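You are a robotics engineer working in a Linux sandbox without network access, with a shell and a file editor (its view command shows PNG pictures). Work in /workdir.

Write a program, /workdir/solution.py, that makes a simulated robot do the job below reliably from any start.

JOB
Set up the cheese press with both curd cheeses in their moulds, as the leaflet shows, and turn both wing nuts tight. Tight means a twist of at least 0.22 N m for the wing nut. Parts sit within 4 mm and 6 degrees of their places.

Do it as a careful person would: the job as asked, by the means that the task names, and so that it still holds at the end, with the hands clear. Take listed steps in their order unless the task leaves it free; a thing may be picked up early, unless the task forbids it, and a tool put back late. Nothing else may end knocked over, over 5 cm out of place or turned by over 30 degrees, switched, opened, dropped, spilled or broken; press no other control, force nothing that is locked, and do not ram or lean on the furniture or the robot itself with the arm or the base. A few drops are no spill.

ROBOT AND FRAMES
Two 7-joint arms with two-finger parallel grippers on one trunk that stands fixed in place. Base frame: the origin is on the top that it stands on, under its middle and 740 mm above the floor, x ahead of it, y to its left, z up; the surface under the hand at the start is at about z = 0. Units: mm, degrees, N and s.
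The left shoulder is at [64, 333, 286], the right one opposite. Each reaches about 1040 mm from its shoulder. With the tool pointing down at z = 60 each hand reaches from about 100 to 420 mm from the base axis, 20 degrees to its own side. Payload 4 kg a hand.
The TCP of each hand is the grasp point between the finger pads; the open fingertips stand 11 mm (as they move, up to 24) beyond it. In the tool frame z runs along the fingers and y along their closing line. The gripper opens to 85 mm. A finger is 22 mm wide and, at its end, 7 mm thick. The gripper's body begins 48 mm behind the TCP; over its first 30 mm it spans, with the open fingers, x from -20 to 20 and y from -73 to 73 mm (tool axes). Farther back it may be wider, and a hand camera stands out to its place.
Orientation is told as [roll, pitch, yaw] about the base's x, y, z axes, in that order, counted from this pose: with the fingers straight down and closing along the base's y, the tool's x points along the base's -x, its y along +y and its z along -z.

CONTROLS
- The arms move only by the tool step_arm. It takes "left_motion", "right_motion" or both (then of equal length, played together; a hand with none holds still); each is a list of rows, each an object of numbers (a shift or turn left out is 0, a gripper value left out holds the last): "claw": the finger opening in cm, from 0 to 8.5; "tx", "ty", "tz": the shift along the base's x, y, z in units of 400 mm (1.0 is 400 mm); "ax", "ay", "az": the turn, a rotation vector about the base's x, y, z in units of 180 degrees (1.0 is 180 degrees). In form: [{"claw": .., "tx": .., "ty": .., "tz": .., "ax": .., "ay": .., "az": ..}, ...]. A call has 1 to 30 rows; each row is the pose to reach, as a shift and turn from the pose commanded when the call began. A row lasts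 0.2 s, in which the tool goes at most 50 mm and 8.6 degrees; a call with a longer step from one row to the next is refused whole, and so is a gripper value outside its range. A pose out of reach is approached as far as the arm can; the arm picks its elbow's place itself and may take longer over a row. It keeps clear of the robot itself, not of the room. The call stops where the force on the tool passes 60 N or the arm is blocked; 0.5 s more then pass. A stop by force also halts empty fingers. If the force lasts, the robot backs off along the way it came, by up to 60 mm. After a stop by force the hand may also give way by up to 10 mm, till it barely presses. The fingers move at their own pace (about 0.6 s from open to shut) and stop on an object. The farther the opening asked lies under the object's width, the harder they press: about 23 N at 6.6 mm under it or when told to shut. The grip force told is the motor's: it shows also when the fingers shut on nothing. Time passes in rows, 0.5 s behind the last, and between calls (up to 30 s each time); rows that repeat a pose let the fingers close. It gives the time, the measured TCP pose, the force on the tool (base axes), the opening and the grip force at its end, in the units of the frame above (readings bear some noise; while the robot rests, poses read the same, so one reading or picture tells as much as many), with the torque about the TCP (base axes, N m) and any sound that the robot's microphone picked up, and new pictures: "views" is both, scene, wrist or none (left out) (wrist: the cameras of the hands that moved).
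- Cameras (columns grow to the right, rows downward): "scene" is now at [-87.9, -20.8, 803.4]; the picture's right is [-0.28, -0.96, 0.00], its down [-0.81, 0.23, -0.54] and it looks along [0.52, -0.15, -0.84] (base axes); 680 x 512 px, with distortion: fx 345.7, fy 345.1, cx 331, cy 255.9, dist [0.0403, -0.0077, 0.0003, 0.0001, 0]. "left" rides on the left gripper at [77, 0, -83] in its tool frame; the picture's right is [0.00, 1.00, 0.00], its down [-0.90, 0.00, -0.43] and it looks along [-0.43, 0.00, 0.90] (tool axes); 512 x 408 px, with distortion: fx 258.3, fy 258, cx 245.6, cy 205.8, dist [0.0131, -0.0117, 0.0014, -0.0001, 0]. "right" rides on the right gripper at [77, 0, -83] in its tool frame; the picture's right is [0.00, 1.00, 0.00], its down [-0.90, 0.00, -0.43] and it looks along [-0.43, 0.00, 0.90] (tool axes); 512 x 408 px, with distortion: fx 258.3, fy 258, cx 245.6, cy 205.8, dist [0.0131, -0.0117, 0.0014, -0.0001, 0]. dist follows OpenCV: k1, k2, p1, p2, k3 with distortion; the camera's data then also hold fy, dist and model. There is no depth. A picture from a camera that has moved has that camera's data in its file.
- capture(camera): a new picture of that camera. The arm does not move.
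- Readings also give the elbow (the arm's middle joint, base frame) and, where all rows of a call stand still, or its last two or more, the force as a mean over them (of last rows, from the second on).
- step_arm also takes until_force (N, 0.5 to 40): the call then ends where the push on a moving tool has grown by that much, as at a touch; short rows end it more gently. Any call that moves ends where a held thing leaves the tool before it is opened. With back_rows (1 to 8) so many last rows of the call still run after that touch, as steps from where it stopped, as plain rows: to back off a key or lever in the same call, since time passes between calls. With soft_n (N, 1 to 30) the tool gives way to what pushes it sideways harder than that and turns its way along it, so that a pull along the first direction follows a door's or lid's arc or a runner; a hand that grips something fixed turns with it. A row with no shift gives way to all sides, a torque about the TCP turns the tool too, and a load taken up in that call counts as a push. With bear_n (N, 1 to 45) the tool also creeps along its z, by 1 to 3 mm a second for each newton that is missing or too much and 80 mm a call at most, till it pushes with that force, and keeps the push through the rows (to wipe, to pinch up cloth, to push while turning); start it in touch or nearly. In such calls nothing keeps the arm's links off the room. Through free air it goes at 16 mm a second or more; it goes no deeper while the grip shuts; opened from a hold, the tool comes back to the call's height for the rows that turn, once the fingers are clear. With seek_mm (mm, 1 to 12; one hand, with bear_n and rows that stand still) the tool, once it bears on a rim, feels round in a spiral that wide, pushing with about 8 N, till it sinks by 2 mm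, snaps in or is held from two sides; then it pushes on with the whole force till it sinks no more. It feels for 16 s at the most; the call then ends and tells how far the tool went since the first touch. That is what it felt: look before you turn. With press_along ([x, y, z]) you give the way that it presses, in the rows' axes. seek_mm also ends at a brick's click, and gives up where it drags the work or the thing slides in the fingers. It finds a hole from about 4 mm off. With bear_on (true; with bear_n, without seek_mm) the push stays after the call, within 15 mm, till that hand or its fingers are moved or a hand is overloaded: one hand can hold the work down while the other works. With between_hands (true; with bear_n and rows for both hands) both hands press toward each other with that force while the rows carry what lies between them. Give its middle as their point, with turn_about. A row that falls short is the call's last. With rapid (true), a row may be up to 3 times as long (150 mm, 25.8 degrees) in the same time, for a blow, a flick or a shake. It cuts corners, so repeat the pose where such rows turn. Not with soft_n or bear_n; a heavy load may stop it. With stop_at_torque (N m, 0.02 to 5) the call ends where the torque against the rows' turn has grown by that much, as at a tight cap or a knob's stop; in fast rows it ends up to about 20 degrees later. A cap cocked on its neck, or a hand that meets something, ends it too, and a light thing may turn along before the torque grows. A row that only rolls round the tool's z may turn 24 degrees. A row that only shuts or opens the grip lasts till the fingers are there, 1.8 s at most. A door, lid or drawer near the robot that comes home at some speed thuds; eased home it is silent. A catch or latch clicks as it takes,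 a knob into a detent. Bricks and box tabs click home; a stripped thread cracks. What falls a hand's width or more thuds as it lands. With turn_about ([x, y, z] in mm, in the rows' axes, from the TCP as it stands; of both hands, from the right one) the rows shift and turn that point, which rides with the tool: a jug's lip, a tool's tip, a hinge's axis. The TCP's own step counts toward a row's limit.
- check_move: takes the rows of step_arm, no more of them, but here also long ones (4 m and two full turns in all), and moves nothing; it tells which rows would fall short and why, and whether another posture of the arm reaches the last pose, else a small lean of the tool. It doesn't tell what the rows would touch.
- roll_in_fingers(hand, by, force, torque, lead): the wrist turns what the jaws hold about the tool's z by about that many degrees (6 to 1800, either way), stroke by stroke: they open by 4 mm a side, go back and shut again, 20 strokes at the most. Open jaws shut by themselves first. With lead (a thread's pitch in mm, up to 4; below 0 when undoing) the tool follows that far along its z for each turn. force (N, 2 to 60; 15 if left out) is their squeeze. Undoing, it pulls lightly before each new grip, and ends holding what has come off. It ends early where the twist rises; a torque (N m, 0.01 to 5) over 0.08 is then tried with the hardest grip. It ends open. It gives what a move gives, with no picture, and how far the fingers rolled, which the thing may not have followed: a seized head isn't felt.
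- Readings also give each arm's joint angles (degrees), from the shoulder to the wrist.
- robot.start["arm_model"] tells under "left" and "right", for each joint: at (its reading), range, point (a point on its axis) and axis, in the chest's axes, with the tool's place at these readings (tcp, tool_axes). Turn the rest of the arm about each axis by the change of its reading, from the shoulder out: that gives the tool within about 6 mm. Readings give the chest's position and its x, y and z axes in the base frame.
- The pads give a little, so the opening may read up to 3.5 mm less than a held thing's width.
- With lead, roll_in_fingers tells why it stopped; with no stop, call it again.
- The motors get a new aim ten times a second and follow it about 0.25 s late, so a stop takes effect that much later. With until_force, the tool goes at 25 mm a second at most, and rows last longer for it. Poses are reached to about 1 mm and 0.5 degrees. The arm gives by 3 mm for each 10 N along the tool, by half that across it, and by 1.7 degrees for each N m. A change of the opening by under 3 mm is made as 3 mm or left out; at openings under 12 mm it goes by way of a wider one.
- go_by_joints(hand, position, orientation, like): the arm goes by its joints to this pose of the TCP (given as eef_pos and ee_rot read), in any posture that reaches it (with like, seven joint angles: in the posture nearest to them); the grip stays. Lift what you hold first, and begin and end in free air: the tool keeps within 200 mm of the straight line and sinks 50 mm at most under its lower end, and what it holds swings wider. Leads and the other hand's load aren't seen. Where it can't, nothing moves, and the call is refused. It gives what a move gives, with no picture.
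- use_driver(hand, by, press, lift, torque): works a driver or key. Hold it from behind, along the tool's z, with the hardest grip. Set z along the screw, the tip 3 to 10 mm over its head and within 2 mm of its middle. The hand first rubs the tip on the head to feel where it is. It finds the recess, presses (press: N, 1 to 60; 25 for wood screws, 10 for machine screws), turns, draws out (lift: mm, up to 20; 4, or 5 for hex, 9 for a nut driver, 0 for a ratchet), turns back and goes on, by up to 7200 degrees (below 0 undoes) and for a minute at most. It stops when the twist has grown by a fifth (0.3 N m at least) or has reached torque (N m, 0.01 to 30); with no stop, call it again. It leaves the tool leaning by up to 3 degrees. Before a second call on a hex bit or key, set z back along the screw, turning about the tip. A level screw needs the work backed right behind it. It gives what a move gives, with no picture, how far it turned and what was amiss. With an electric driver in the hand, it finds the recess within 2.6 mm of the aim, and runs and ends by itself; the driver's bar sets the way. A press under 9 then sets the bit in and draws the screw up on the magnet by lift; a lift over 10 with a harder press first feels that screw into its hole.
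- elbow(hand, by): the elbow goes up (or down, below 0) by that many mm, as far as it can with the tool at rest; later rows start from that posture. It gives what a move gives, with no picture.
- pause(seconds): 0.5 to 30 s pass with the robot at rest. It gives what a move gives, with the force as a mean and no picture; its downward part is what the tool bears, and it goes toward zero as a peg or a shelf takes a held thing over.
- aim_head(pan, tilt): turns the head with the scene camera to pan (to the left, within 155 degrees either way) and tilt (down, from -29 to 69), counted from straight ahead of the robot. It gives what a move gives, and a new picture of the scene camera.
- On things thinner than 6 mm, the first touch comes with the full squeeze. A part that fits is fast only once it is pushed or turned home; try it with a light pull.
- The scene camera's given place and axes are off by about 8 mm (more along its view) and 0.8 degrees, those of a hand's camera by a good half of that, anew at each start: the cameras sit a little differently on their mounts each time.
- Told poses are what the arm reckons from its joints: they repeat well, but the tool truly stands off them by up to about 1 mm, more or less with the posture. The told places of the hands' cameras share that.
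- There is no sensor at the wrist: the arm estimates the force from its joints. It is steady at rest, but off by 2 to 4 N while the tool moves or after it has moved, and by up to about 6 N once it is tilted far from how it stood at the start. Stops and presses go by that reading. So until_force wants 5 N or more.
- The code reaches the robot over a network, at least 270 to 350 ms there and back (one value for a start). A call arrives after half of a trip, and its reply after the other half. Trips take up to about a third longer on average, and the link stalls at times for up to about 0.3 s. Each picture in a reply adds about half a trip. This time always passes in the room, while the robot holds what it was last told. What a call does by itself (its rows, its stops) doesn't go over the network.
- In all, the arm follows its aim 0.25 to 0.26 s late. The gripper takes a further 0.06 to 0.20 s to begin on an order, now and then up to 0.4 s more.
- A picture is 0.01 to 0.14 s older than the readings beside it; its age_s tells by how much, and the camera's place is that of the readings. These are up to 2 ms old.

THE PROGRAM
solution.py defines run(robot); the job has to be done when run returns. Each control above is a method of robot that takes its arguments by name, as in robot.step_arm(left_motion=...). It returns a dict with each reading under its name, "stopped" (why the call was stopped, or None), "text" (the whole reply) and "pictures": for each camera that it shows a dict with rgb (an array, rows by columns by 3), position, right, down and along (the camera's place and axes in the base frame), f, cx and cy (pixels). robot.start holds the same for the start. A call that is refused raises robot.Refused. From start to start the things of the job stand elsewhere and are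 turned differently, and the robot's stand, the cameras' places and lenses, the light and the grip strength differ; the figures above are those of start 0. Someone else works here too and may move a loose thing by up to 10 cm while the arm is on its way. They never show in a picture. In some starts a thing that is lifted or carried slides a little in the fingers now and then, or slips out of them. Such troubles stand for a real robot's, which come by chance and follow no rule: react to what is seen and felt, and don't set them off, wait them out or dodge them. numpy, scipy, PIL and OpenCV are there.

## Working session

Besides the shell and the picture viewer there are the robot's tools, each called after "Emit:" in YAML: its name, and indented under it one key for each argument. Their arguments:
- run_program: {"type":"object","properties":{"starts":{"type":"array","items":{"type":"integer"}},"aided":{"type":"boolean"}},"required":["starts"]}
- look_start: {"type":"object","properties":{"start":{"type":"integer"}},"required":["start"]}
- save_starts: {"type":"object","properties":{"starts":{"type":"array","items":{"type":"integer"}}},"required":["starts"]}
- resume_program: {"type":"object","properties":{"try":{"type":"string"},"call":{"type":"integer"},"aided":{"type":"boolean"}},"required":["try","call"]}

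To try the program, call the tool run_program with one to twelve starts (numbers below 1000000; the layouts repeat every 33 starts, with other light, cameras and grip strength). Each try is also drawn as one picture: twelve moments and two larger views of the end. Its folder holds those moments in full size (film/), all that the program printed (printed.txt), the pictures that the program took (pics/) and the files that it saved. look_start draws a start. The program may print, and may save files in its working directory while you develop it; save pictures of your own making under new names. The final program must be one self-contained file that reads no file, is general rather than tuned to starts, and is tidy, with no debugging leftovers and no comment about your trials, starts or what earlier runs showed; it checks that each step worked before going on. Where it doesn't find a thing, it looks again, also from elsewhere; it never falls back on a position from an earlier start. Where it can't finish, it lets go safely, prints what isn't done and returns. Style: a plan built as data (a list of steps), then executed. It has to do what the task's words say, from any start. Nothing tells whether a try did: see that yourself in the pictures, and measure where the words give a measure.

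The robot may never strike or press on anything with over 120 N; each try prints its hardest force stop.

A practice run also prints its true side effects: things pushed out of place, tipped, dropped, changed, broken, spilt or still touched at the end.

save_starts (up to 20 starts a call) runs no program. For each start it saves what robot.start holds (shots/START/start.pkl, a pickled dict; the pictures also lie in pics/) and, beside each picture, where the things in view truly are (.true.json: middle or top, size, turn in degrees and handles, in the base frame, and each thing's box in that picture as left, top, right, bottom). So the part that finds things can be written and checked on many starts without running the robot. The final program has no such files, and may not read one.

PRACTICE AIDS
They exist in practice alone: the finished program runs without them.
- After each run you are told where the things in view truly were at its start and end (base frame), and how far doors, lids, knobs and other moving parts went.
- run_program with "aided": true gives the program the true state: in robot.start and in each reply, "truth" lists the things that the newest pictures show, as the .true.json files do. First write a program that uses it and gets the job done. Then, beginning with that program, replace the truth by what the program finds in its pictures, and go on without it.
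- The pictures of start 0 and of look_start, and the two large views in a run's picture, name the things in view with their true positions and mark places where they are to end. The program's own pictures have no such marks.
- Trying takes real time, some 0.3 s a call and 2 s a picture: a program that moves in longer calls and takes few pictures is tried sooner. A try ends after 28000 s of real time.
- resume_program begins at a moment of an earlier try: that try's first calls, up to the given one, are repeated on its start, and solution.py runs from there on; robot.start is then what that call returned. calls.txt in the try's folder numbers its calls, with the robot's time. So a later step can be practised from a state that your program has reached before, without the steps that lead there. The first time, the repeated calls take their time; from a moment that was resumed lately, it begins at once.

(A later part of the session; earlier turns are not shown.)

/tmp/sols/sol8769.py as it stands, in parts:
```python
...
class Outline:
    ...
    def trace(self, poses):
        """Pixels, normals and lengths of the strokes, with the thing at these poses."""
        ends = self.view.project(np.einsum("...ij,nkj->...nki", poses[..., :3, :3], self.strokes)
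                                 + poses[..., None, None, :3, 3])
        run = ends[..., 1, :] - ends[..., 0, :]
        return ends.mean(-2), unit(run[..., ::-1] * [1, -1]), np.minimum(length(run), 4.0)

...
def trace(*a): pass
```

```bash
cd /workdir/runs/019_start67; ls; grep -v 'candidate\|  sight\|look at' trace.txt | sed -n '/STEP drill mould/,$p' | cut -c1-200 | head -190
```

```text
calls.txt
film
film.png
log.pkl
pics
printed.txt
solution.py
start.pkl
trace.txt
277 STEP drill mould call 61
277 FETCH mould -1 left 1.26 [565.6  226.41   0.02] 0.00 (0, 0, 0) False
280 picture 24 call 63
283 picture 25 call 65
285   lower None -0.42 [0.7 0.3 0.7]
287   closed 60.00 17.40
289 picture 26 call 69
289   truly held [ 0.37  0.53 20.03] 0
289   held mould [0.56 0.49] 0.00 [ 0.36  0.12 -0.01 -0.01 -0.07  0.  ]
293 TEXT 70 heard: thud
293 DROP mould [494.02  39.96 216.86] 0.15
300 picture 27 call 75
309 picture 28 call 78
309   stray mould 0.22 [508.78  44.09  30.  ] 90.00
325 picture 29 call 81
325   guesses [[   0.33  572.37  -26.67   30.     90.  ]
 [   0.33   70.51   -6.99   30.     90.  ]
 [   0.31  238.41   49.13   43.73   45.44]
 [   0.24  475.4  -106.95   59.08   43.51]]
346 picture 30 call 83
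346   guesses [[  0.69 611.17  25.79  32.4   11.09]
 [  0.63 601.19  21.8   38.39  19.53]
 [  0.43 532.92 -39.97  47.37  74.8 ]
 [  0.37 588.96  33.66  12.31  33.88]]
375 picture 31 call 85
383 picture 32 call 87
383   stray mould 0.66 [607.12  27.33  24.  ] 0.00
383   truly [608.  27.  24.] 180 error [-0.88  0.33  0.  ]
383   adopted None
383 STEP set the first mould in its place call 87
383 FETCH mould -1 left 1.47 [607.12  27.33   0.  ] 0.00 (0, 0, 0) False
400 picture 33 call 89
403 picture 34 call 91
406   lower None -0.14 [ 0.4 -1.1  0.6]
408   closed 59.20 17.70
410 picture 35 call 95
410   truly held [-0.81 -0.15 19.65] 180
410   held mould [0.41 0.34] 0.00 [ 0.16  0.17 -0.89 -0.04 -0.08 -0.  ]
413 picture 36 call 97
413   truly held [-0.65 -0.23 19.84] 180
413   held mould [0.45 0.38] 0.00 [ 0.15  0.12 -0.76 -0.11 -0.1  -0.  ]
413   press 0.75 0.70 [-0.81  1.01 -0.24 -0.    0.    0.07]
416 picture 37 call 99
416   truly held [-0.64 -0.18 19.85] 180
416   held mould [0.43 0.36] 0.00 [ 0.17  0.19 -0.58 -0.06 -0.18 -0.  ]
416   press 0.74 0.44 [ 0.09 -0.4   0.07 -0.   -0.    0.01]
419 picture 38 call 101
419   truly held [-0.3   0.02 19.45] 180
419   held mould [0.44 0.37] 0.00 [ 0.28  0.21 -0.87 -0.07 -0.18 -0.  ]
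419   press 0.78 0.28 [ 0.15 -0.08  0.06 -0.   -0.    0.03]
424   lower None 0.61 [-1.6 -0.2  5.2]
429 picture 39 call 106
429   seated mould 0.51 0.00 [ 0.47 -0.74 -1.15 -0.34  0.33 -0.  ] 0.04
431 STEP drill mould call 107
431 FETCH mould 1 right 2.84 [225.85 335.27   0.01] 0.00 (0, 0, 0) False
447 picture 40 call 110
450 picture 41 call 112
453   lower None -0.08 [0.1 0.7 1.1]
454   closed 59.50 17.30
456 picture 42 call 116
456   truly held [ 0.49  1.43 20.4 ] 0
456   held mould [0.52 0.45] 0.00 [ 0.26  0.29 -0.02  0.    0.01 -0.  ]
462 TEXT 117 heard: thud
462 DROP mould [498.29 -18.74 265.02] 0.10
469 picture 43 call 122
478 picture 44 call 125
478   stray mould 0.29 [515.9  -43.21  30.  ] 90.00
494 picture 45 call 127
494   guesses [[   0.52  525.86  -27.66   55.36   87.47]
 [   0.5   301.58   43.14   41.09   50.12]
 [   0.42  542.45   52.91   45.31   81.74]
 [   0.4   494.96 -214.57   36.95   79.43]
 [   0.29  505.63  -82.54   30.     90.  ]]
527 picture 46 call 129
534 picture 47 call 131
534   stray mould 0.30 [525.69 -32.52  67.16] 35.52
554 picture 48 call 133
561 picture 49 call 135
561   stray mould 0.22 [310.64  32.46  38.4 ] 107.64
580 picture 50 call 137
580   guesses [[   0.87  386.48  160.58   30.     90.  ]
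 [   0.87  386.58  160.53   30.     90.  ]
 [   0.44  465.25 -162.46   36.82   87.74]
 [   0.4   466.21 -144.13   30.     90.  ]
 [   0.37  515.31  202.99   30.     90.  ]
 [   0.35  492.97 -228.58   46.2    85.47]
 [   0.09  508.28   50.27   61.53   21.81]]
616 picture 51 call 139
626 picture 52 call 141
626   stray mould 0.76 [385.41 160.28  30.  ] 90.00
626   truly [386. 160.  30.] 90 error [-0.59  0.28  0.  ]
626   odd None
626 RESCUE mould right 14.34 60 30.00 10.00 [442.28 244.12]
664   lower None -0.53 [-1.2 -1.3  1.9]
666   closed 59.50 17.70
678 picture 53 call 151
678   truly held [-0.96 -0.79  8.78] 10
685   lower None -1.47 [-1.5 -2.   0.8]
698 picture 54 call 158
707 picture 55 call 160
707   stray mould 1.01 [439.6  243.91  24.  ] 0.00
707   truly [440. 243.  24.] 0 error [-0.4   0.91  0.  ]
707   adopted None
707 STEP set the second mould in its place call 160
707 FETCH mould 1 right 1.78 [439.6  243.91   0.  ] 0.00 (0, 0, 0) False
712 picture 56 call 162
715 picture 57 call 164
718   lower None -0.32 [-0.1  0.7  0.2]
720   closed 59.50 17.50
722 picture 58 call 168
722   truly held [ 0.14  1.01 19.85] 0
722   held mould [0.51 0.44] 0.00 [-0.    0.23  0.11  0.02  0.   -0.  ]
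727 picture 59 call 171
727   truly held [-0.43  0.83 20.51] 0
727   held mould [0.55 0.48] 0.00 [ 0.12  0.3   0.03 -0.06  0.09 -0.  ]
727   press 0.76 0.60 [ 0.25  0.28 -0.02  0.   -0.   -0.32]
730 picture 60 call 173
730   truly held [-0.01  0.91 20.12] 0
730   held mould [0.59 0.52] 0.00 [ 0.2   0.24 -0.02 -0.04  0.13 -0.  ]
730   press 0.78 0.41 [ 0.19 -0.35  0.15  0.    0.    0.02]
733 picture 61 call 175
733   truly held [-0.07  0.98 19.73] 0
733   held mould [0.58 0.51] 0.00 [ 0.16  0.43 -0.01 -0.13  0.1  -0.  ]
733   press 0.76 0.26 [-0.07  0.23  0.14  0.    0.    0.01]
738   lower None 0.23 [-1.7 -1.5  6.7]
743 picture 62 call 180
743   seated mould 0.69 0.05 [ 0.45  0.3   0.31 -0.02 -0.11 -0.  ] 0.01
745 STEP set the first cheese in its place call 181
745 FETCH cheese -1 right 3.00 [ 542.1  -197.85    0.02] 0.00 (0, 0, 0) False
752 picture 63 call 184
756 picture 64 call 186
759   lower None -0.80 [-0.8  0.3  1.3]
761   closed 50.50 4.40
763 picture 65 call 190
763   truly held [-0.27  0.26 18.71] 0
763   held cheese [0.5  0.43] 0.00 [-0.6   0.24 -0.03  0.05  0.1  -0.  ]
768 picture 66 call 193
768   truly held [-0.67  1.13 18.13] 0
768   held cheese [0.51 0.44] 0.00 [-0.67  0.31  0.08 -0.01  0.06  0.  ]
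768   press 0.75 0.69 [-1.09  0.06 -0.13  0.   -0.   -0.16]
771 picture 67 call 195
771   truly held [-1.62  0.62 18.73] 0
771   held cheese [0.48 0.41] 0.00 [-0.6   0.27  0.   -0.01  0.04 -0.  ]
771   press 0.67 0.73 [ 0.24  0.37  0.16 -0.   -0.   -0.03]
773 picture 68 call 197
773   truly held [-0.71  1.06 18.42] 0
773   held cheese [0.49 0.42] 0.00 [-0.64  0.23  0.03  0.02  0.04  0.  ]
773   press 0.72 0.64 [-0.16 -0.25 -0.1   0.01 -0.    0.01]
777   lower stopped in row 11 (right hand): the force on the tool change 10.77 [-0.5 -0.1 -0.2]
779   lower stopped in row 6 (right hand): the force on the tool changed 9.97 [-0.3 -0.3  0.9]
784 picture 69 call 202
784   truly held [-0.83  0.38 15.28] 0
784   seek press 0.72 [-0.2   0.13 -0.    0.   -0.   -0.06]
784 TROUBLE set the first cheese in its place the cheese jams 10 mm over its seat
801 picture 70 call 205
801   truly held [-0.9  -0.07 16.02] 0
807   lower None -2.19 [-0.3 -0.2  0.3]
812 picture 71 call 211
821 picture 72 call 213
821   stray cheese 1.10 [441.52 243.41  17.  ] 0.00
821   truly [442. 243.  17.] 0 error [-0.48  0.41  0.  ]
821   adopted None
821 FETCH cheese -1 right 3.43 [441.52 243.41   0.  ] 0.00 (0, 0, 0) False
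829 picture 73 call 215
832 picture 74 call 217
835   lower None -0.14 [-0.8 -1.7  1. ]
837   closed 50.50 7.30
839 picture 75 call 221
839   truly held [ 0.54  0.91 18.89] 0
839   held cheese [0.5  0.43] 0.00 [-0.64  0.3   0.24  0.02 -0.    0.  ]
844 picture 76 call 224
844   truly held [ 0.18  0.17 18.36] 0
844   held cheese [0.56 0.49] 0.00 [-0.68  0.3   0.24  0.03  0.05 -0.  ]
844   press 0.84 0.83 [ 0.74 -0.41 -0.12  0.   -0.    0.08]
846 picture 77 call 226
846   truly held [ 0.46  1.25 19.21] 0
846   held cheese [0.54 0.47] 0.00 [-0.58  0.33  0.21  0.    0.12  0.  ]
846   press 0.83 0.74 [ 0.09 -0.2   0.1   0.01 -0.    0.01]
849 picture 78 call 228
849   truly held [ 0.18  1.11 19.08] 0
849   held cheese [0.53 0.46] 0.00 [-0.58  0.35  0.19  0.01  0.08  0.  ]
849   press 0.84 0.64 [ 0.28  0.05  0.12  0.01  0.   -0.  ]
852   lower stopped in row 10 (right hand): the force on the tool change 12.43 [-1.1  0.8  2.1]
854   lower stopped in row 5 (right hand): the force on the tool changed 12.03 [-1.1  0.7  1.4]
859 picture 79 call 233
859   truly held [ 0.17  1.17 18.81] 0
859   seek press 0.73 [-0.57  0.53 -0.16 -0.    0.   -0.04]
859 TROUBLE set the first cheese in its place the cheese jams 12 mm over its seat
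877 picture 80 call 236
877   truly held [-0.73  1.04 18.38] 0
```

```bash
cd /workdir/dev; cat common.py c9.py c32.py
```

```text
STARTS={}
import os,json,pickle,numpy as np,cv2
def truth(s):
    return json.load(open(f'/workdir/shots/{s%33}/pics/000_scene.true.json'))['things']
def start(s):
    return pickle.load(open(f'/workdir/shots/{s}/start.pkl','rb'))
def readlog(run):
    f=open(f'/workdir/runs/{run}/log.pkl','rb'); L=[]
    if os.path.exists(f'/workdir/runs/{run}/start.pkl'): STARTS[int(run.split('start')[1])]=pickle.load(open(f'/workdir/runs/{run}/start.pkl','rb'))
    while f.peek(1):
        x=pickle.load(f); L+=x if isinstance(x,list) else [x]
    for l in L:
        if 'pic' in l and l['pic']['rgb'].ndim<3: l['pic']['rgb']=cv2.imdecode(l['pic']['rgb'],1)
    return L
NAMES={'cheese press base':'base','whey tray':'tray','wooden press bar':'wooden bar','red top bar':'red bar','cheese mould':'mould','curd cheese':'cheese','wooden follower':'follower','press spring':'spring','wing nut':'wing nut','curd board':'board','cheese press leaflet':'leaflet'}
def things_of(S,truth):
    return [S.Thing(NAMES[t['name']],S.flat(*t['centre'][:2],t['yaw'],max(0,t['foot_top_z'][0]))) for t in truth]
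def overlay(view,outs,zoom=4,pad=12,poses=None,box=None):
    tr=[o.trace(o.thing.pose if poses is None else p)[0] for o,p in zip(outs,poses or outs)]
    al=np.vstack(tr)
    if box is None:
        lo=np.maximum(al.min(0)-pad,0).astype(int); hi=np.minimum(al.max(0)+pad,view.rgb.shape[1::-1]).astype(int)
    else: lo,hi=np.array(box[:2]),np.array(box[2:])
    if zoom>20: zoom=zoom/max(hi-lo)
    im=view.rgb[lo[1]:hi[1],lo[0]:hi[0]]; im=(255*(im/np.percentile(im,99.7)).clip(0,1)**0.8).astype(np.uint8)
    im=cv2.resize(im,None,fx=zoom,fy=zoom,interpolation=cv2.INTER_CUBIC)
    for p in (al-lo+.5)*zoom-.5: cv2.circle(im,(int(p[0]*16),int(p[1]*16)),16,(0,255,0),-1,cv2.LINE_AA,4)
    return im
class R: pass
def restore(S,s,l):
    r=R(); r.start=STARTS.get(s) or start(s); job=S.Job(r); sc=job.scene; b=job.body
    b.readings.update(l['readings']); b.mounts=l['mounts']; b.commanded=l['commanded']; b.offsets={h:o.copy() if o.shape==(4,4) else np.eye(4) for h,o in l['offsets'].items()}
    sc.press={k:S.Thing(k[0],p) for k,p in l['press'].items()}; sc.loose=[S.Thing(*x) for x in l['loose']]
    sc.set_leaflet(sc.loose_ones('leaflet')[0]); job.hand=l['hand']; g=l['grasp']; job.grasp=None if g is None else S.Grasp(S.Grip(**g[0]),g[1],0) if isinstance(g,tuple) else S.Grasp(S.GRIPS[l['held'] or 'mould'][0],g,0)
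    if l['held']: job.held=S.Thing(l['held'],b.pose(job.hand)@S.inverse(job.grasp.pose))
    return job
def view_of(S,job,l):
    job.body.robot.capture=lambda camera:{'pictures':{camera:l['pic']}}
    return job.body.look(l['hand'])
import sys,time; from common import *; import load; S=load.load(); from mont import mont
np.set_printoptions(precision=2,suppress=True,linewidth=200)
run=sys.argv[1]; t0,t1=map(float,sys.argv[2:4]); s=int(run.split('start')[1]); L=readlog(run); ims=[]
for i,l in enumerate(L):
    if t0<=l['readings']['time']<=t1:
        job=restore(S,s,l); v=view_of(S,job,l); sc=job.scene; outs=[]
        if job.held:
            job.held.pose=v.tool@S.inverse(job.grasp.pose); outs.append(S.Outline(v,job.held)); v.screens+=job.held.solids
        outs+=[S.Outline(v,t,sc.things(t)) for t in sc.things()]; outs=[o for o in outs if len(o.points)]
        print(i,l['readings']['time'],[(o.thing.kind,round(float(o.match(o.thing.pose)),2),round(o.share,2)) for o in outs])
        ims.append(overlay(v,outs,zoom=1.5,box=(0,0,512,408)) if outs else l['pic']['rgb'])
mont(ims,2,'/workdir/v/c9.png')
# crops round the true place of a kind in the pictures between two times
from common import *; from load import load; import sys; from mont import mont
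S=load(); run,kind,t0,t1=sys.argv[1],sys.argv[2],float(sys.argv[3]),float(sys.argv[4]); s=int(run.split('start')[1]); ims=[]
near=np.array(eval(sys.argv[5])); R_=float(sys.argv[6]) if len(sys.argv)>6 else 55
for l in readlog(run):
    if t0<=l['readings']['time']<=t1:
        job=restore(S,s,l); v=view_of(S,job,l); d=S.length(near-v.eye)
        if d>260: continue
        p=v.project(near).astype(int); r=int(258*R_/d); im=np.pad(l['pic']['rgb'],((200,200),(200,200),(0,0)))[p[1]-r+200:p[1]+r+200,p[0]-r+200:p[0]+r+200]
        if im.size==0: continue
        im=cv2.resize((255*(im/np.percentile(im,99.7)).clip(0,1)**0.8).astype(np.uint8),(240,240),interpolation=cv2.INTER_CUBIC); cv2.putText(im,'%.0f'%l['readings']['time'],(3,14),0,.5,(255,0,0)); ims.append(im)
mont(ims[:24],6,'/workdir/v/c32.png')
```

```bash
cd /workdir/dev; python3 c32.py 019_start67 mould 370 404 "[608,27,30]" 48; cp ../v/c32.png ../v/a.png; python3 c32.py 019_start67 mould 695 716 "[440,243,30]" 48; python3 -c "
import cv2,numpy as np
a,b=cv2.imread('/workdir/v/a.png'),cv2.imread('/workdir/v/c32.png'); print(a.shape,b.shape); cv2.imwrite('/workdir/v/a.png',cv2.resize(np.vstack([a[:,:960],b[:,:960]]),None,fx=1.5,fy=1.5))"
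```

```text
(240, 1440, 3) (240, 1440, 3)
```

View /workdir/v/a.png

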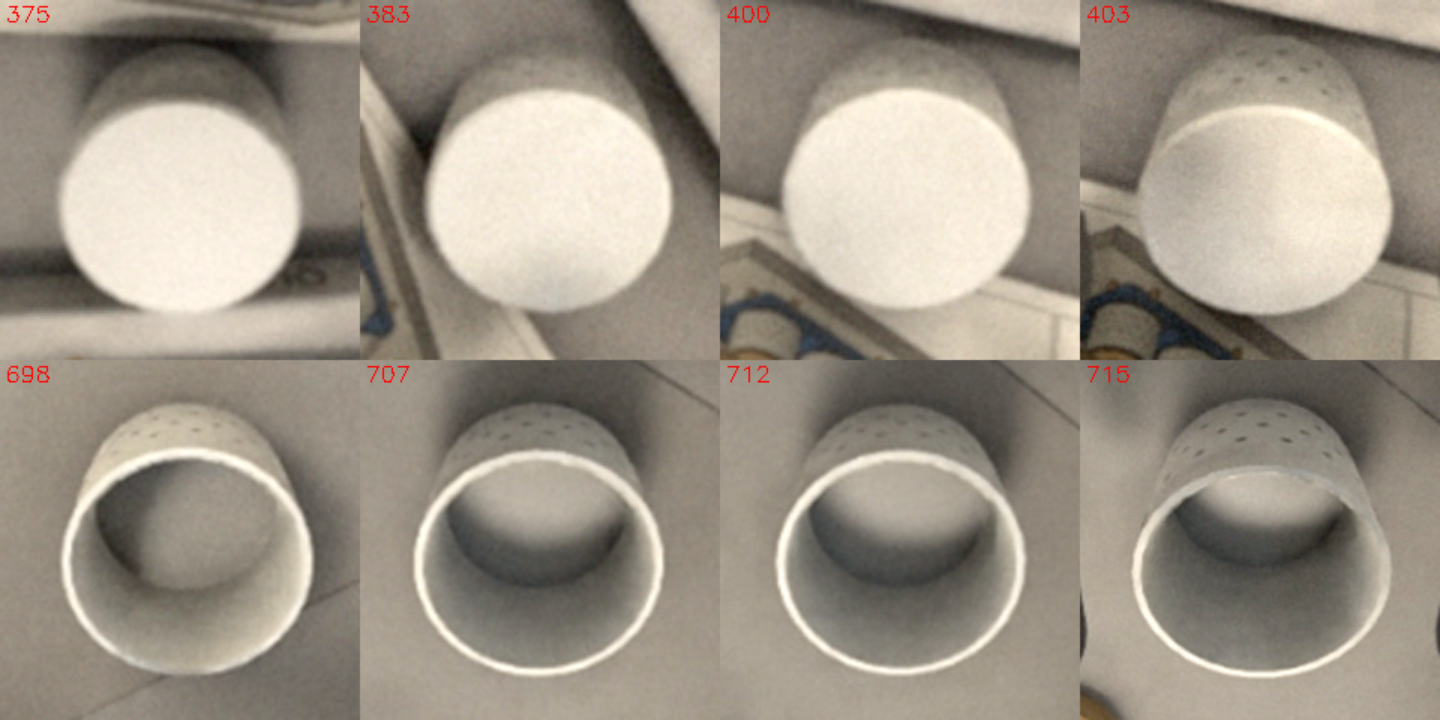

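```bash
cd /workdir/runs; grep -A1 'stray mould' 01[5-9]*/trace.txt | grep -B1 truly | grep -v '^--' | cut -c1-140 | paste - - | awk '{$1=$1};1' | sed 's/trace.txt//g' | cut -c1-220; cd ../dev; cat mont.py
```

```text
017_start41/:363 stray mould 0.75 [521.45 -16.74 30. ] 90.00 017_start41/-363 truly [522. -17. 30.] 90 error [-0.55 0.26 0. ]
017_start41/:442 stray mould 0.93 [537.92 -2.24 24. ] 0.00 017_start41/-442 truly [538. -2. 24.] 0 error [-0.08 -0.24 0. ]
017_start41/:557 stray mould 0.85 [ 511.98 -129.37 24. ] 0.00 017_start41/-557 truly [ 512. -130. 24.] 0 error [-0.02 0.63 0. ]
017_start46/:485 stray mould 0.90 [ 94.04 201.79 24. ] 0.00 017_start46/-485 truly [ 95. 201. 24.] 0 error [-0.96 0.79 0. ]
017_start52/:359 stray mould 0.73 [373.37 147.91 30. ] 90.00 017_start52/-359 truly [374. 148. 30.] 90 error [-0.63 -0.09 -0. ]
017_start52/:493 stray mould 0.75 [355. 161.17 30. ] 90.00 017_start52/-493 truly [355. 162. 30.] 90 error [-0. -0.83 -0. ]
017_start52/:617 stray mould 0.77 [342.94 179.33 30. ] 90.00 017_start52/-617 truly [343. 180. 30.] 90 error [-0.06 -0.67 -0. ]
017_start52/:681 stray mould 0.71 [352.33 159.62 24. ] 180.00 017_start52/-681 truly [353. 160. 24.] 180 error [-0.67 -0.38 0. ]
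017_start52/:749 stray mould 0.69 [362.26 163.16 30. ] 90.00 017_start52/-749 truly [362. 164. 29.] 90 error [ 0.26 -0.84 1. ]
017_start52/:825 stray mould 0.95 [353.55 158.68 24. ] 0.00 017_start52/-825 truly [354. 160. 24.] 0 error [-0.45 -1.32 0. ]
017_start52/:917 stray mould 1.00 [293.75 253.41 24. ] 0.00 017_start52/-917 truly [294. 255. 24.] 0 error [-0.25 -1.59 0. ]
017_start57/:464 stray mould 0.80 [543.46 137.87 30. ] 90.00 017_start57/-464 truly [543. 138. 30.] 90 error [ 0.46 -0.13 0. ]
017_start57/:556 stray mould 0.98 [650.37 175.83 24. ] 0.00 017_start57/-556 truly [650. 176. 24.] 0 error [ 0.37 -0.17 0. ]
017_start57/:632 stray mould 0.70 [244.05 143. 52.52] 0.96 017_start57/-632 truly [244. 142. 52.] 0 error [0.05 1. 0.52]
019_start67/:383 stray mould 0.66 [607.12 27.33 24. ] 0.00 019_start67/-383 truly [608. 27. 24.] 180 error [-0.88 0.33 0. ]
019_start67/:626 stray mould 0.76 [385.41 160.28 30. ] 90.00 019_start67/-626 truly [386. 160. 30.] 90 error [-0.59 0.28 0. ]
019_start67/:707 stray mould 1.01 [439.6 243.91 24. ] 0.00 019_start67/-707 truly [440. 243. 24.] 0 error [-0.4 0.91 0. ]
019_start72/:321 stray mould 0.76 [356.51 84.39 30. ] 90.00 019_start72/-321 truly [358. 84. 30.] 90 error [-1.49 0.39 -0. ]
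019_start72/:376 stray mould 0.94 [380.54 86.89 24. ] 0.00 019_start72/-376 truly [382. 87. 24.] 0 error [-1.46 -0.11 -0. ]
019_start72/:476 stray mould 0.92 [372.62 59.36 24. ] 0.00 019_start72/-476 truly [373. 59. 24.] 0 error [-0.38 0.36 -0. ]
019_start80/:333 stray mould 0.62 [365.53 -78.16 52.55] 1.69 019_start80/-333 truly [366. -77. 52.] 0 error [-0.47 -1.16 0.55]
019_start80/:405 stray mould 0.87 [272.27 36.08 24. ] 0.00 019_start80/-405 truly [272. 36. 24.] 0 error [ 0.27 0.08 -0. ]
019_start95/:235 stray mould 0.73 [311.46 180.56 52.23] 0.94 019_start95/-235 truly [311. 180. 52.] 0 error [0.46 0.56 0.23]
019_start95/:304 stray mould 0.95 [595.52 98.19 24. ] 0.00 019_start95/-304 truly [595. 98. 24.] 0 error [0.52 0.19 0. ]
import cv2,numpy as np
def mont(ims,cols,path,scale=1.0):
    ims=[cv2.resize(i,None,fx=scale,fy=scale,interpolation=cv2.INTER_CUBIC if scale>=1 else cv2.INTER_AREA) if scale!=1 else i for i in ims]
    h=max(i.shape[0] for i in ims); w=max(i.shape[1] for i in ims)
    rows=(len(ims)+cols-1)//cols
    out=np.zeros((rows*h,cols*w,3),np.uint8)
    for k,i in enumerate(ims):
        out[k//cols*h:k//cols*h+i.shape[0],k%cols*w:k%cols*w+i.shape[1]]=i
    cv2.imwrite(path,out[:,:,::-1])
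```

```bash
cd /workdir/runs/019_start80; grep -v 'candidate\|picture\|  sight\|  press\|look at' trace.txt | sed -n '/STEP set the first spring/,$p' | cut -c1-200 | head -120
```

```text
962 STEP set the first spring in its place call 315
962 FETCH spring -1 left 2.53 [565.41 -95.2    0.  ] 0.00 (0, 0, 0) False
977   lower None -0.00 [1.4 1.9 0.6]
980   closed 20.70 19.20
982   truly held [-2.67 -0.2  16.96] 180
982   held spring [0.34 0.3 ] 0.00 [-0.12  0.19 -0.17 -0.01  0.02  0.  ]
986   truly held [-3.03 -0.66 16.93] 180
986   held spring [0.41 0.34] 0.00 [-0.25  0.45 -0.42 -0.02  0.01  0.  ]
988   truly held [-2.48  0.1  16.67] 180
988   held spring [0.41 0.34] 0.00 [-0.28  0.3  -0.47 -0.01  0.01  0.  ]
995   lower None -0.88 [-1.6  2.4  3.5]
1001   seated spring 0.29 0.52 [ 0.54  0.2   0.12 -0.02  0.06  0.  ] 0.04
1003 STEP drill spring call 333
1003 FETCH spring 1 right 4.82 [ 744.45 -205.45   -0.  ] 15.00 (0, 0, 0) False
1026   lower None 0.28 [-1.   0.  -0.2]
1028   closed 20.70 19.20
1031   truly held [-4.13 -0.44 18.52] 0
1031   held spring [0.45 0.38] 0.00 [-0.14 -0.05 -0.4  -0.02 -0.03 -0.  ]
1037 DROP spring [ 272.2  -149.58  203.69] 12.97
1054   stray spring 0.17 [ 293.8  -206.47   10.  ] 90.00
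1060   guesses [[   0.48  463.91 -290.31   10.     90.  ]
 [   0.32  313.02 -173.06   55.03   25.91]
 [   0.21  164.29   -3.62   10.     90.  ]]
1077   stray spring 0.40 [ 463.4  -290.82   10.  ] 90.00
1082   guesses [[   0.29  418.46  213.93   21.98   41.65]
 [   0.24  191.4  -178.4    12.      0.  ]]
1089   guesses [[   0.26  412.77  210.34   24.95   49.85]
 [   0.25  190.53 -178.92   10.     90.  ]]
1095   guesses [[   0.3   418.38  216.48   20.88   40.58]
 [   0.25  190.65 -178.19   12.      0.  ]]
1103   guesses [[  0.28 388.87 123.44  10.    90.  ]]
1110   guesses [[  0.25 421.2  -70.01  44.85  77.97]]
1115   guesses [[  0.24 421.22 -66.24  40.07  89.34]]
1121   guesses [[   0.51  269.68 -178.66  156.2    84.71]
 [   0.36  421.16  -54.17  158.17   89.78]
 [   0.31  118.51 -125.57   10.     90.  ]
 [   0.21  409.22   -4.85   10.     90.  ]
 [   0.21  255.38 -159.4    10.     90.  ]]
1143   stray spring 0.18 [ 262.12 -177.7    10.  ] 90.00
1160   stray spring 0.20 [423.33 -69.89  10.  ] 90.00
1160 TROUBLE drill spring no spring is to be found
1168 STEP set the second spring in its place call 382
1242   stray spring 0.18 [ 256.42 -200.97   10.  ] 90.00
1252   guesses [[   0.23  178.82 -224.2    10.     90.  ]]
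1259   guesses [[   0.28  461.5   164.43   21.93   47.13]
 [   0.23  205.27 -181.92   10.     90.  ]
 [   0.16  417.56  -46.35  153.73   89.35]]
1269   guesses [[   0.22  388.97 -108.53   37.27   70.07]
 [   0.15  261.1  -181.4   149.4    87.87]]
1281   guesses [[   0.35  465.78 -296.27   10.     90.  ]
 [   0.3   424.63  -50.47  159.68   89.77]
 [   0.23  407.96 -100.18   12.      0.  ]
 [   0.22  267.51 -160.86  154.08   88.35]
 [   0.2   254.65 -185.29   38.99   32.36]]
1295   guesses [[   0.56  251.01 -172.42  179.67   89.03]
 [   0.4   463.61 -290.56   10.     90.  ]
 [   0.29  310.85 -174.81   51.49   23.42]]
1313   stray spring 0.17 [ 288.19 -216.32   10.  ] 90.00
1329   stray spring 0.46 [ 463.36 -290.61   10.  ] 90.00
1337   guesses [[   0.33  275.77 -173.02  159.42   89.71]
 [   0.28  267.06 -178.02  147.08   88.09]
 [   0.24  325.58 -192.5    10.     90.  ]
 [   0.23  418.15  -70.     20.78   82.31]]
1348   guesses [[   0.31  268.85 -177.07  150.36   89.63]
 [   0.29  311.23 -158.34   44.2    89.62]
 [   0.29  275.76 -170.52  159.96   54.12]
 [   0.25  419.88  -70.85   38.07   88.64]]
1360   guesses [[  0.25 343.13 -21.63  47.05  33.54]]
1360 TROUBLE set the second spring in its place no spring is to be found
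1442   stray spring 0.18 [ 256.44 -201.14   10.  ] 90.00
1451   guesses [[   0.41  421.32  -68.04   36.66   79.8 ]
 [   0.16  271.41 -174.41  159.13   89.88]]
1469   stray spring 0.21 [414.6  -79.86  34.75] 9.85
1478   guesses [[   0.24  205.68 -181.46   10.     90.  ]
 [   0.16  414.9   -54.15  157.69   89.23]]
1487   guesses [[   0.23  390.35 -107.39   35.61   71.25]
 [   0.19  263.48 -182.02  155.     84.31]]
1499   guesses [[   0.23  424.55  -47.86  159.05   88.5 ]
 [   0.21  463.13 -291.64   10.     90.  ]
 [   0.19  247.8  -169.32   10.     90.  ]
 [   0.18  265.96 -160.54  151.34   88.45]]
1511   guesses [[   0.62  231.66 -180.83  159.47   89.99]
 [   0.33  311.14 -175.29   48.48   23.34]
 [   0.21  463.89 -291.16   10.     90.  ]
 [   0.09  283.81 -380.36   10.     90.  ]]
1530   stray spring 0.17 [ 255.84 -199.12   10.  ] 90.00
1538   guesses [[   0.47  246.05 -276.99   10.     90.  ]
 [   0.26  461.7  -290.56   10.     90.  ]]
1555   stray spring 0.02 [ 250.13 -258.72   10.  ] 90.00
1562   guesses [[   0.22  205.9  -176.55   10.     90.  ]
 [   0.19  413.65  -53.86  162.97   83.57]]
1571   guesses [[  0.28 342.53 -22.26  46.96  31.88]]
1571 TROUBLE set the second spring in its place no spring is to be found
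1652   stray spring 0.18 [ 259.34 -204.59   10.  ] 90.00
1662   guesses [[   0.14  269.11 -175.93  152.48   89.89]]
1669   guesses [[   0.29  394.61  -42.38  159.74   88.95]
 [   0.23  205.55 -181.67   10.     90.  ]]
1678   guesses [[   0.35  274.92  152.05   10.     90.  ]
 [   0.28  390.05 -108.43   36.55   72.93]
 [   0.2   264.94 -181.98  153.53   88.69]]
1693   guesses [[   0.31  424.31  -46.56  158.21   89.04]
 [   0.24  462.95 -291.91   10.     90.  ]
 [   0.2   268.69 -160.38  153.69   89.19]
 [   0.18  266.48 -160.34  151.7    89.62]]
1706   guesses [[   0.36  246.94 -174.44  169.77   88.17]
 [   0.27  309.98 -175.79   50.79   21.77]
 [   0.26  463.77 -290.61   10.     90.  ]]
1724   stray spring 0.17 [ 287.02 -214.62   10.  ] 90.00
1732   guesses [[   0.29  245.73 -276.66   10.     90.  ]
 [   0.24  462.75 -290.24   10.     90.  ]]
1738   guesses [[   0.3   462.81 -289.55   10.     90.  ]
 [   0.24  245.72 -279.95   10.     90.  ]]
1746   guesses [[   0.56  920.08 -341.47   10.     90.  ]
 [   0.22  465.85 -296.86   10.     90.  ]]
1765   stray spring 0.06 [ 937.85 -356.06   10.  ] 90.00
1765 TROUBLE set the second spring in its place no spring is to be found
1829   stray spring 0.18 [ 257.88 -166.58   10.  ] 90.00
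1835   guesses [[   0.16  468.77 -299.31   10.     90.  ]
 [   0.15  271.42 -173.88  160.5    87.97]]
1842   guesses [[   0.57  396.07 -510.36   10.     90.  ]
```

```bash
cd /workdir/dev; python3 c32.py 019_start80 spring 1060 1335 "[464,-291,10]" 32; cd ../runs; for k in mould cheese follower spring 'wing nut' 'wooden bar' 'red bar' tray; do echo "$k true: $(grep -h -A1 "stray $k" 01[7-9]*/trace.txt | grep -B1 'truly \[' | grep stray | sed "s/.*stray $k //" | cut -d' ' -f1 | sort | tr '\n' ' ')"; echo "   all: $(grep -h "stray $k" 01[7-9]*/trace.txt | sed "s/.*stray $k //" | cut -d' ' -f1 | sort | tr '\n' ' ')"; done
```

```text
mould true: 0.62 0.66 0.69 0.70 0.71 0.73 0.73 0.75 0.75 0.76 0.76 0.77 0.80 0.85 0.87 0.90 0.92 0.93 0.94 0.95 0.95 0.98 1.00 1.01 
   all: 0.18 0.21 0.21 0.22 0.22 0.27 0.29 0.30 0.36 0.62 0.66 0.69 0.70 0.71 0.72 0.72 0.73 0.73 0.75 0.75 0.76 0.76 0.76 0.77 0.80 0.85 0.87 0.90 0.92 0.93 0.94 0.95 0.95 0.98 1.00 1.01 
cheese true: 0.78 0.99 1.02 1.04 1.05 1.08 1.10 1.11 1.11 1.11 1.11 
   all: 0.78 0.99 1.02 1.04 1.05 1.08 1.10 1.11 1.11 1.11 1.11 
follower true: 0.65 0.67 0.72 0.78 0.87 0.92 1.01 1.04 
   all: 0.49 0.65 0.67 0.72 0.78 0.87 0.92 0.98 1.01 1.04 
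spring true: 0.44 0.50 0.52 0.52 0.54 0.55 0.58 0.61 0.64 0.70 0.71 0.71 0.72 0.73 0.73 0.74 0.75 0.78 0.78 
   all: 0.02 0.05 0.06 0.07 0.17 0.17 0.17 0.17 0.18 0.18 0.18 0.18 0.18 0.18 0.19 0.20 0.21 0.21 0.21 0.24 0.40 0.44 0.46 0.50 0.52 0.52 0.54 0.55 0.58 0.61 0.64 0.70 0.71 0.71 0.72 0.73 0.73 0.74 0.75 0.78 0.78 
wing nut true: 0.40 0.48 0.49 0.49 0.50 0.53 0.54 0.60 0.60 0.60 0.60 0.61 0.61 0.61 0.61 0.62 0.62 0.63 0.63 0.63 0.64 0.66 0.68 0.69 0.69 0.69 0.69 0.69 0.71 0.71 0.72 0.72 0.72 0.73 0.73 0.74 0.74 0.76 0.77 0.77 0.78 0.79 0.82 0.82 0.83 0.86 0.87 0.89 0.89 
   all: 0.15 0.17 0.19 0.19 0.19 0.19 0.19 0.20 0.20 0.20 0.21 0.22 0.22 0.22 0.22 0.22 0.24 0.24 0.25 0.25 0.26 0.26 0.27 0.27 0.28 0.28 0.29 0.29 0.29 0.29 0.29 0.30 0.30 0.30 0.30 0.30 0.31 0.32 0.32 0.33 0.33 0.33 0.34 0.40 0.48 0.49 0.49 0.50 0.53 0.54 0.60 0.60 0.60 0.60 0.61 0.61 0.61 0.61 0.62 0.62 0.63 0.63 0.63 0.63 0.63 0.63 0.64 0.64 0.64 0.66 0.68 0.69 0.69 0.69 0.69 0.69 0.71 0.71 0.72 0.72 0.72 0.73 0.73 0.74 0.74 0.76 0.77 0.77 0.78 0.79 0.82 0.82 0.83 0.86 0.87 0.89 0.89 
wooden bar true: 0.89 0.99 1.05 1.06 
   all: 0.89 0.99 1.05 1.06 
red bar true: 1.01 
   all: 1.01 
tray true: 0.93 
   all: 0.93 
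```

View /workdir/v/c32.png

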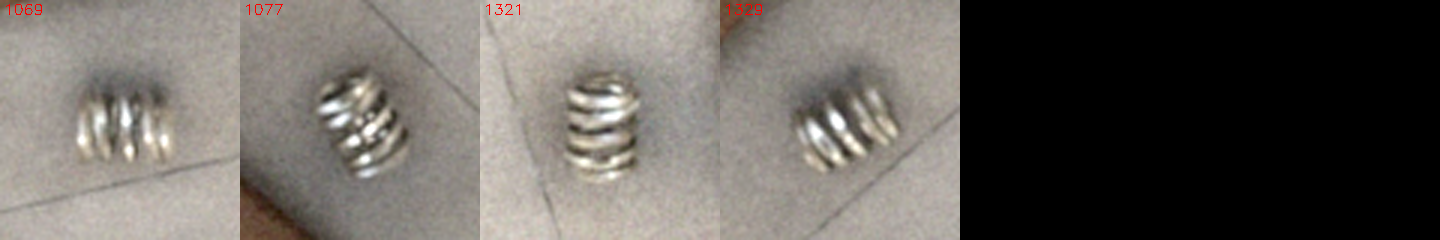

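```bash
cd /workdir/runs; python3 - <<'E'
import re,glob,numpy as np,collections
T=collections.defaultdict(list); F=collections.defaultdict(list)
for f in sorted(glob.glob('01[7-9]*/trace.txt')):
    txt=open(f).read(); G=[]; kind=None
    for m in re.finditer(r'guesses (\[\[.*?\]\])|stray ([a-z ]+) \d|truly \[(.*?)\]|(DROP|FETCH)',txt,re.S):
        if m[1]: G.append(np.array(re.findall(r'-?\d+\.?\d*',m[1]),float).reshape(-1,5))
        elif m[2]: kind=m[2]
        elif m[4]: G=[]
        else:
            t=np.array(m[3].split(),float)
            for g in G:
                d=np.linalg.norm(g[:,1:4]-t,axis=1)<30
                if d.any(): T[kind].append(g[d,0].max())
                if (~d).any(): F[kind].append(g[~d,0].max())
            G=[]
for k in T: print(k,'true',sorted(T[k]),'\n    false',sorted(F[k]))
E
cd 019_start72; grep -v 'candidate\|picture\|  sight\|  press\|look at' trace.txt | sed -n '/STEP drill wing nut/,$p' | cut -c1-200 | head -60; cd ../019_start95;  grep -v 'candidate\|picture\|  sight\|  press\|look at' trace.txt | sed -n '/STEP drill wing nut/,$p' | grep 'DROP\| stray\|truly \[\|RESCUE\|adopted\|TROUBLE\|closed\|  nut\|STEP'
```

```text
mould true [np.float64(0.44), np.float64(0.68), np.float64(0.69), np.float64(0.72), np.float64(0.73), np.float64(0.75), np.float64(0.81), np.float64(0.81), np.float64(0.82), np.float64(0.82), np.float64(0.85), np.float64(0.85), np.float64(0.87), np.float64(0.89), np.float64(0.96), np.float64(0.96), np.float64(0.98), np.float64(1.01), np.float64(1.03), np.float64(1.06), np.float64(1.07)] 
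    false [np.float64(0.32), np.float64(0.33), np.float64(0.33), np.float64(0.33), np.float64(0.34), np.float64(0.35), np.float64(0.39), np.float64(0.41), np.float64(0.41), np.float64(0.42), np.float64(0.43), np.float64(0.43), np.float64(0.44), np.float64(0.44), np.float64(0.46), np.float64(0.46), np.float64(0.49), np.float64(0.51), np.float64(0.52), np.float64(0.58), np.float64(0.6), np.float64(0.61), np.float64(0.85)]
cheese true [np.float64(1.11), np.float64(1.11)] 
    false [np.float64(0.23), np.float64(0.32)]
wooden bar true [np.float64(1.04), np.float64(1.07), np.float64(1.14), np.float64(1.18)] 
    false [np.float64(0.31), np.float64(0.57)]
spring true [np.float64(0.41), np.float64(0.42), np.float64(0.43), np.float64(0.48), np.float64(0.5), np.float64(0.51), np.float64(0.69), np.float64(0.76), np.float64(0.77), np.float64(0.84), np.float64(0.88), np.float64(0.88), np.float64(1.01), np.float64(1.01), np.float64(1.03), np.float64(1.04)] 
    false [np.float64(0.18), np.float64(0.25), np.float64(0.25), np.float64(0.28), np.float64(0.3), np.float64(0.32), np.float64(0.33), np.float64(0.34), np.float64(0.34), np.float64(0.35), np.float64(0.35), np.float64(0.39), np.float64(0.44), np.float64(0.45), np.float64(0.58)]
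wing nut true [np.float64(0.49), np.float64(0.51), np.float64(0.53), np.float64(0.55), np.float64(0.59), np.float64(0.59), np.float64(0.6), np.float64(0.62), np.float64(0.64), np.float64(0.65), np.float64(0.65), np.float64(0.65), np.float64(0.67), np.float64(0.68), np.float64(0.69), np.float64(0.69), np.float64(0.69), np.float64(0.7), np.float64(0.71), np.float64(0.74), np.float64(0.74), np.float64(0.74), np.float64(0.75), np.float64(0.75), np.float64(0.77), np.float64(0.78), np.float64(0.79), np.float64(0.8), np.float64(0.81), np.float64(0.82), np.float64(0.83), np.float64(0.83), np.float64(0.85), np.float64(0.85), np.float64(0.85), np.float64(0.87), np.float64(0.88), np.float64(0.94), np.float64(0.96), np.float64(0.97)] 
    false [np.float64(0.28), np.float64(0.29), np.float64(0.3), np.float64(0.3), np.float64(0.31), np.float64(0.32), np.float64(0.33), np.float64(0.33), np.float64(0.33), np.float64(0.34), np.float64(0.34), np.float64(0.34), np.float64(0.34), np.float64(0.34), np.float64(0.35), np.float64(0.37), np.float64(0.37), np.float64(0.37), np.float64(0.38), np.float64(0.38), np.float64(0.38), np.float64(0.39), np.float64(0.39), np.float64(0.39), np.float64(0.39), np.float64(0.39), np.float64(0.4), np.float64(0.4), np.float64(0.41), np.float64(0.41), np.float64(0.41), np.float64(0.41), np.float64(0.42), np.float64(0.42), np.float64(0.43), np.float64(0.43), np.float64(0.44), np.float64(0.45), np.float64(0.45), np.float64(0.46), np.float64(0.48), np.float64(0.51), np.float64(0.59), np.float64(0.65)]
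follower true [np.float64(0.79), np.float64(0.8), np.float64(0.92), np.float64(0.95), np.float64(0.99), np.float64(1.0), np.float64(1.09)] 
    false [np.float64(0.35), np.float64(0.4), np.float64(0.42), np.float64(0.45), np.float64(0.46), np.float64(0.47), np.float64(0.6), np.float64(1.01)]
tray true [np.float64(0.91)] 
    false [np.float64(0.51)]
red bar true [np.float64(1.19)] 
    false [np.float64(0.59)]
1057 STEP drill wing nut call 379
1057 FETCH wing nut -1 right 1.73 [485.86 -68.73   0.01] 0.00 (0, 0, 0) False
1068   lower None 0.49 [-0.7  0.1  1. ]
1070   closed 18.10 42.90
1072   truly held [ 0.52 -1.62 17.97] 1
1072   held wing nut [0.6  0.53] 0.00 [-0.26 -0.03 -0.12 -0.12  0.24  0.12]
1076 TEXT 388 heard: thud
1076 DROP wing nut [294.36  35.06 172.39] 0.18
1083   guesses [[  0.94 347.58  18.19   8.5    0.  ]
 [  0.4  192.99  23.63 107.76  67.81]
 [  0.39 253.38 -16.92 119.07  25.48]
 [  0.34 273.87  26.44   8.7   90.  ]]
1115   stray wing nut 0.68 [347.81  18.86   8.5 ] 0.00
1115   truly [350.  19.   9.] 0 error [-2.19 -0.14 -0.5 ]
1115   adopted None
1115 STEP drill wing nut call 397
1115 FETCH wing nut -1 right 2.25 [342.77 288.72   0.02] 0.00 (0, 0, 0) False
1133   lower None 0.12 [-0.5 -0.3  0.7]
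1135   closed 18.10 42.90
1137   truly held [-0.92  0.89 17.68] 0
1137   held wing nut [0.62 0.55] 0.00 [-0.05  0.04 -0.11 -0.01  0.15  0.01]
1142 TEXT 406 heard: thud
1142 DROP wing nut [183.96  44.36 199.48] 0.15
1159   stray wing nut 0.33 [236.83 -36.21   8.7 ] 90.00
1175   guesses [[  0.74 171.    33.7   33.89  84.84]
 [  0.59 178.86  54.84  89.44  73.32]
 [  0.41 209.96  27.85 127.54  32.62]
 [  0.38 228.88  -0.87 106.38  27.16]]
1211   stray wing nut 0.62 [171.07  34.52  33.46] 87.33
1211   truly [173.  34.  33.] 90 error [-1.93  0.52  0.46]
1211   odd None
1211 TROUBLE drill wing nut no hand can take the wing nut as it lies
1250   stray wing nut 0.62 [171.17  34.41  33.47] 88.51
1250   truly [173.  34.  33.] 90 error [-1.83  0.41  0.47]
1250   odd None
1250 TROUBLE drill wing nut no hand can take the wing nut as it lies
1288   stray wing nut 0.63 [171.43  34.41  33.47] 88.29
1288   truly [173.  34.  33.] 90 error [-1.57  0.41  0.47]
1288   odd None
1288 TROUBLE drill wing nut no hand can take the wing nut as it lies
1328   stray wing nut 0.63 [171.31  34.24  33.11] 89.62
1328   truly [173.  34.  33.] 90 error [-1.69  0.24  0.11]
1328   odd None
1328 TROUBLE drill wing nut no hand can take the wing nut as it lies
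1328 STEP stand clear call 440
885 STEP drill wing nut call 326
899   closed 18.00 26.70
907 DROP wing nut [324.45 236.56 198.54] 0.11
923   stray wing nut 0.27 [280.11 229.65   8.7 ] 90.00
977   stray wing nut 0.72 [385.34 251.21   8.5 ] 0.00
977   truly [385. 251.   9.] 0 error [ 0.34  0.21 -0.5 ]
977   adopted None
977 STEP drill wing nut call 350
1014   closed 18.00 26.50
1021 DROP wing nut [348.48 195.06 208.81] 0.31
1069   stray wing nut 0.83 [454.97 169.56   8.5 ] 0.00
1069   truly [455. 169.   9.] 0 error [-0.03  0.56 -0.5 ]
1069   adopted None
1069 STEP drill wing nut call 370
1112   closed 16.80 26.90
1118 DROP wing nut [287.34 209.63 199.45] 0.24
1133   stray wing nut 0.29 [298.88 219.54 154.75] 89.87
1191   stray wing nut 0.63 [298.95 204.28 154.39] 16.63
1191   truly [299. 203. 155.] 0 error [-0.05  1.28 -0.61]
1191 RESCUE wing nut left -2.71 DRAG 0.00 None [332.88 215.77]
1233   stray wing nut 0.34 [314.62 168.77   8.7 ] 90.00
1291   stray wing nut 0.60 [299.11 203.21 155.02] 0.97
1291   truly [299. 203. 155.] 0 error [0.11 0.21 0.02]
1291 RESCUE wing nut left 8.00 45 0.96 0.00 [382.1  308.42]
1312   closed 46.00 26.20
1339   stray wing nut 0.78 [381.74 308.17   8.5 ] 0.00
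1339   truly [382. 308.   9.] 0 error [-0.26  0.17 -0.5 ]
1339   adopted None
1339 STEP set the first wing nut in its place call 424
1366   closed 18.00 26.50
1385 STEP drill wing nut call 442
1405   closed 18.00 26.80
1410 DROP wing nut [380.18  65.53 201.66] 15.12
1426   stray wing nut 0.26 [395.26  56.44   8.7 ] 90.00
1482   stray wing nut 0.73 [389.11  32.61  32.48] 93.16
1482   truly [389.  32.  33.] 90 error [ 0.11  0.61 -0.52]
1482 RESCUE wing nut left 30.08 13 30.15 90.00 [447.77 -20.49]
1508   closed 14.40 26.90
1539   stray wing nut 0.54 [447.31 -20.06   8.7 ] 90.00
1539   truly [446. -20.   9.] 90 error [ 1.31 -0.06 -0.3 ]
1539 RESCUE wing nut right 16.92 45 0.00 30.00 [ 329.34 -112.55]
1568   closed 45.60 27.00
1612   stray wing nut 0.77 [ 323.81 -107.48    8.5 ] 0.00
1612   truly [ 323. -108.    9.] 0 error [ 0.81  0.52 -0.5 ]
1612   adopted None
1612 STEP drill wing nut call 500
1627   closed 18.00 26.20
1633 DROP wing nut [395.23  48.57 199.66] 0.16
1649   stray wing nut 0.22 [387.22  77.41   8.7 ] 90.00
1705   stray wing nut 0.82 [401.26 -51.26   7.92] 135.00
1705   truly [401. -52.   8.] 133 error [ 0.26  0.74 -0.08]
1705 RESCUE wing nut right 32.64 45 0.00 85.00 [368.82 -81.86]
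1719   closed 46.00 26.40
1745   stray wing nut 0.40 [370.28 -84.72   8.7 ] 90.00
1745   truly [370. -85.   9.] 90 error [ 0.28  0.28 -0.3 ]
1745 RESCUE wing nut left 14.02 45 60.00 10.00 [368.82 -81.86]
1778   closed 13.60 26.80
1780 TROUBLE drill wing nut the fingers missed the wing nut
1802   stray wing nut 0.48 [361.98 -82.98   8.7 ] 90.00
1802   truly [365. -82.   9.] 90 error [-3.02 -0.98 -0.3 ]
1802 RESCUE wing nut right 17.22 45 30.00 30.00 [368.82 -81.86]
1837   closed 45.60 26.90
1872   stray wing nut 0.76 [364.37 -77.22   8.5 ] 0.00
1872   truly [364. -78.   9.] 0 error [ 0.37  0.78 -0.5 ]
1872   adopted None
1872 STEP drill wing nut call 573
1890   closed 18.00 26.80
1895 DROP wing nut [394.99  48.82 199.59] 0.02
1911   stray wing nut 0.22 [388.94  74.47   8.7 ] 90.00
1974   stray wing nut 0.71 [390.05  -1.61   8.5 ] 0.00
1974   truly [389.  -2.   9.] 0 error [ 1.05  0.39 -0.5 ]
1974   adopted None
1974 STEP set the second wing nut in its place call 597
2010   closed 45.60 26.70
2042   closed 18.00 26.80
2062 STEP turn the first wing nut down to the bar call 630
2070   nut -1 0.61 [ 0.07  0.06 -0.68] 152.82 99.45
2192   nut -1 0.50 [ 0.04  0.02 -5.33] 148.17 98.17
2192 STEP turn the second wing nut tight call 657
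2204   nut 1 0.56 [ 0.03  0.01 -0.22] 153.28 174.60
2380   nut 1 0.58 [ 0.23 -0.06 -8.11] 145.39 93.88
2380 STEP turn the first wing nut tight call 702
2384   nut -1 0.57 [ 0.07  0.05 -6.51] 146.99 98.88
2429   nut -1 0.57 [-0.17  0.   -7.51] 145.99 108.84
2429 STEP try the second wing nut again call 733
2434   nut 1 0.54 [ 0.1   0.04 -8.06] 145.44 94.00
2448   nut 1 0.55 [ 0.21 -0.05 -8.03] 145.47 93.69
2448 STEP stand clear call 744
```

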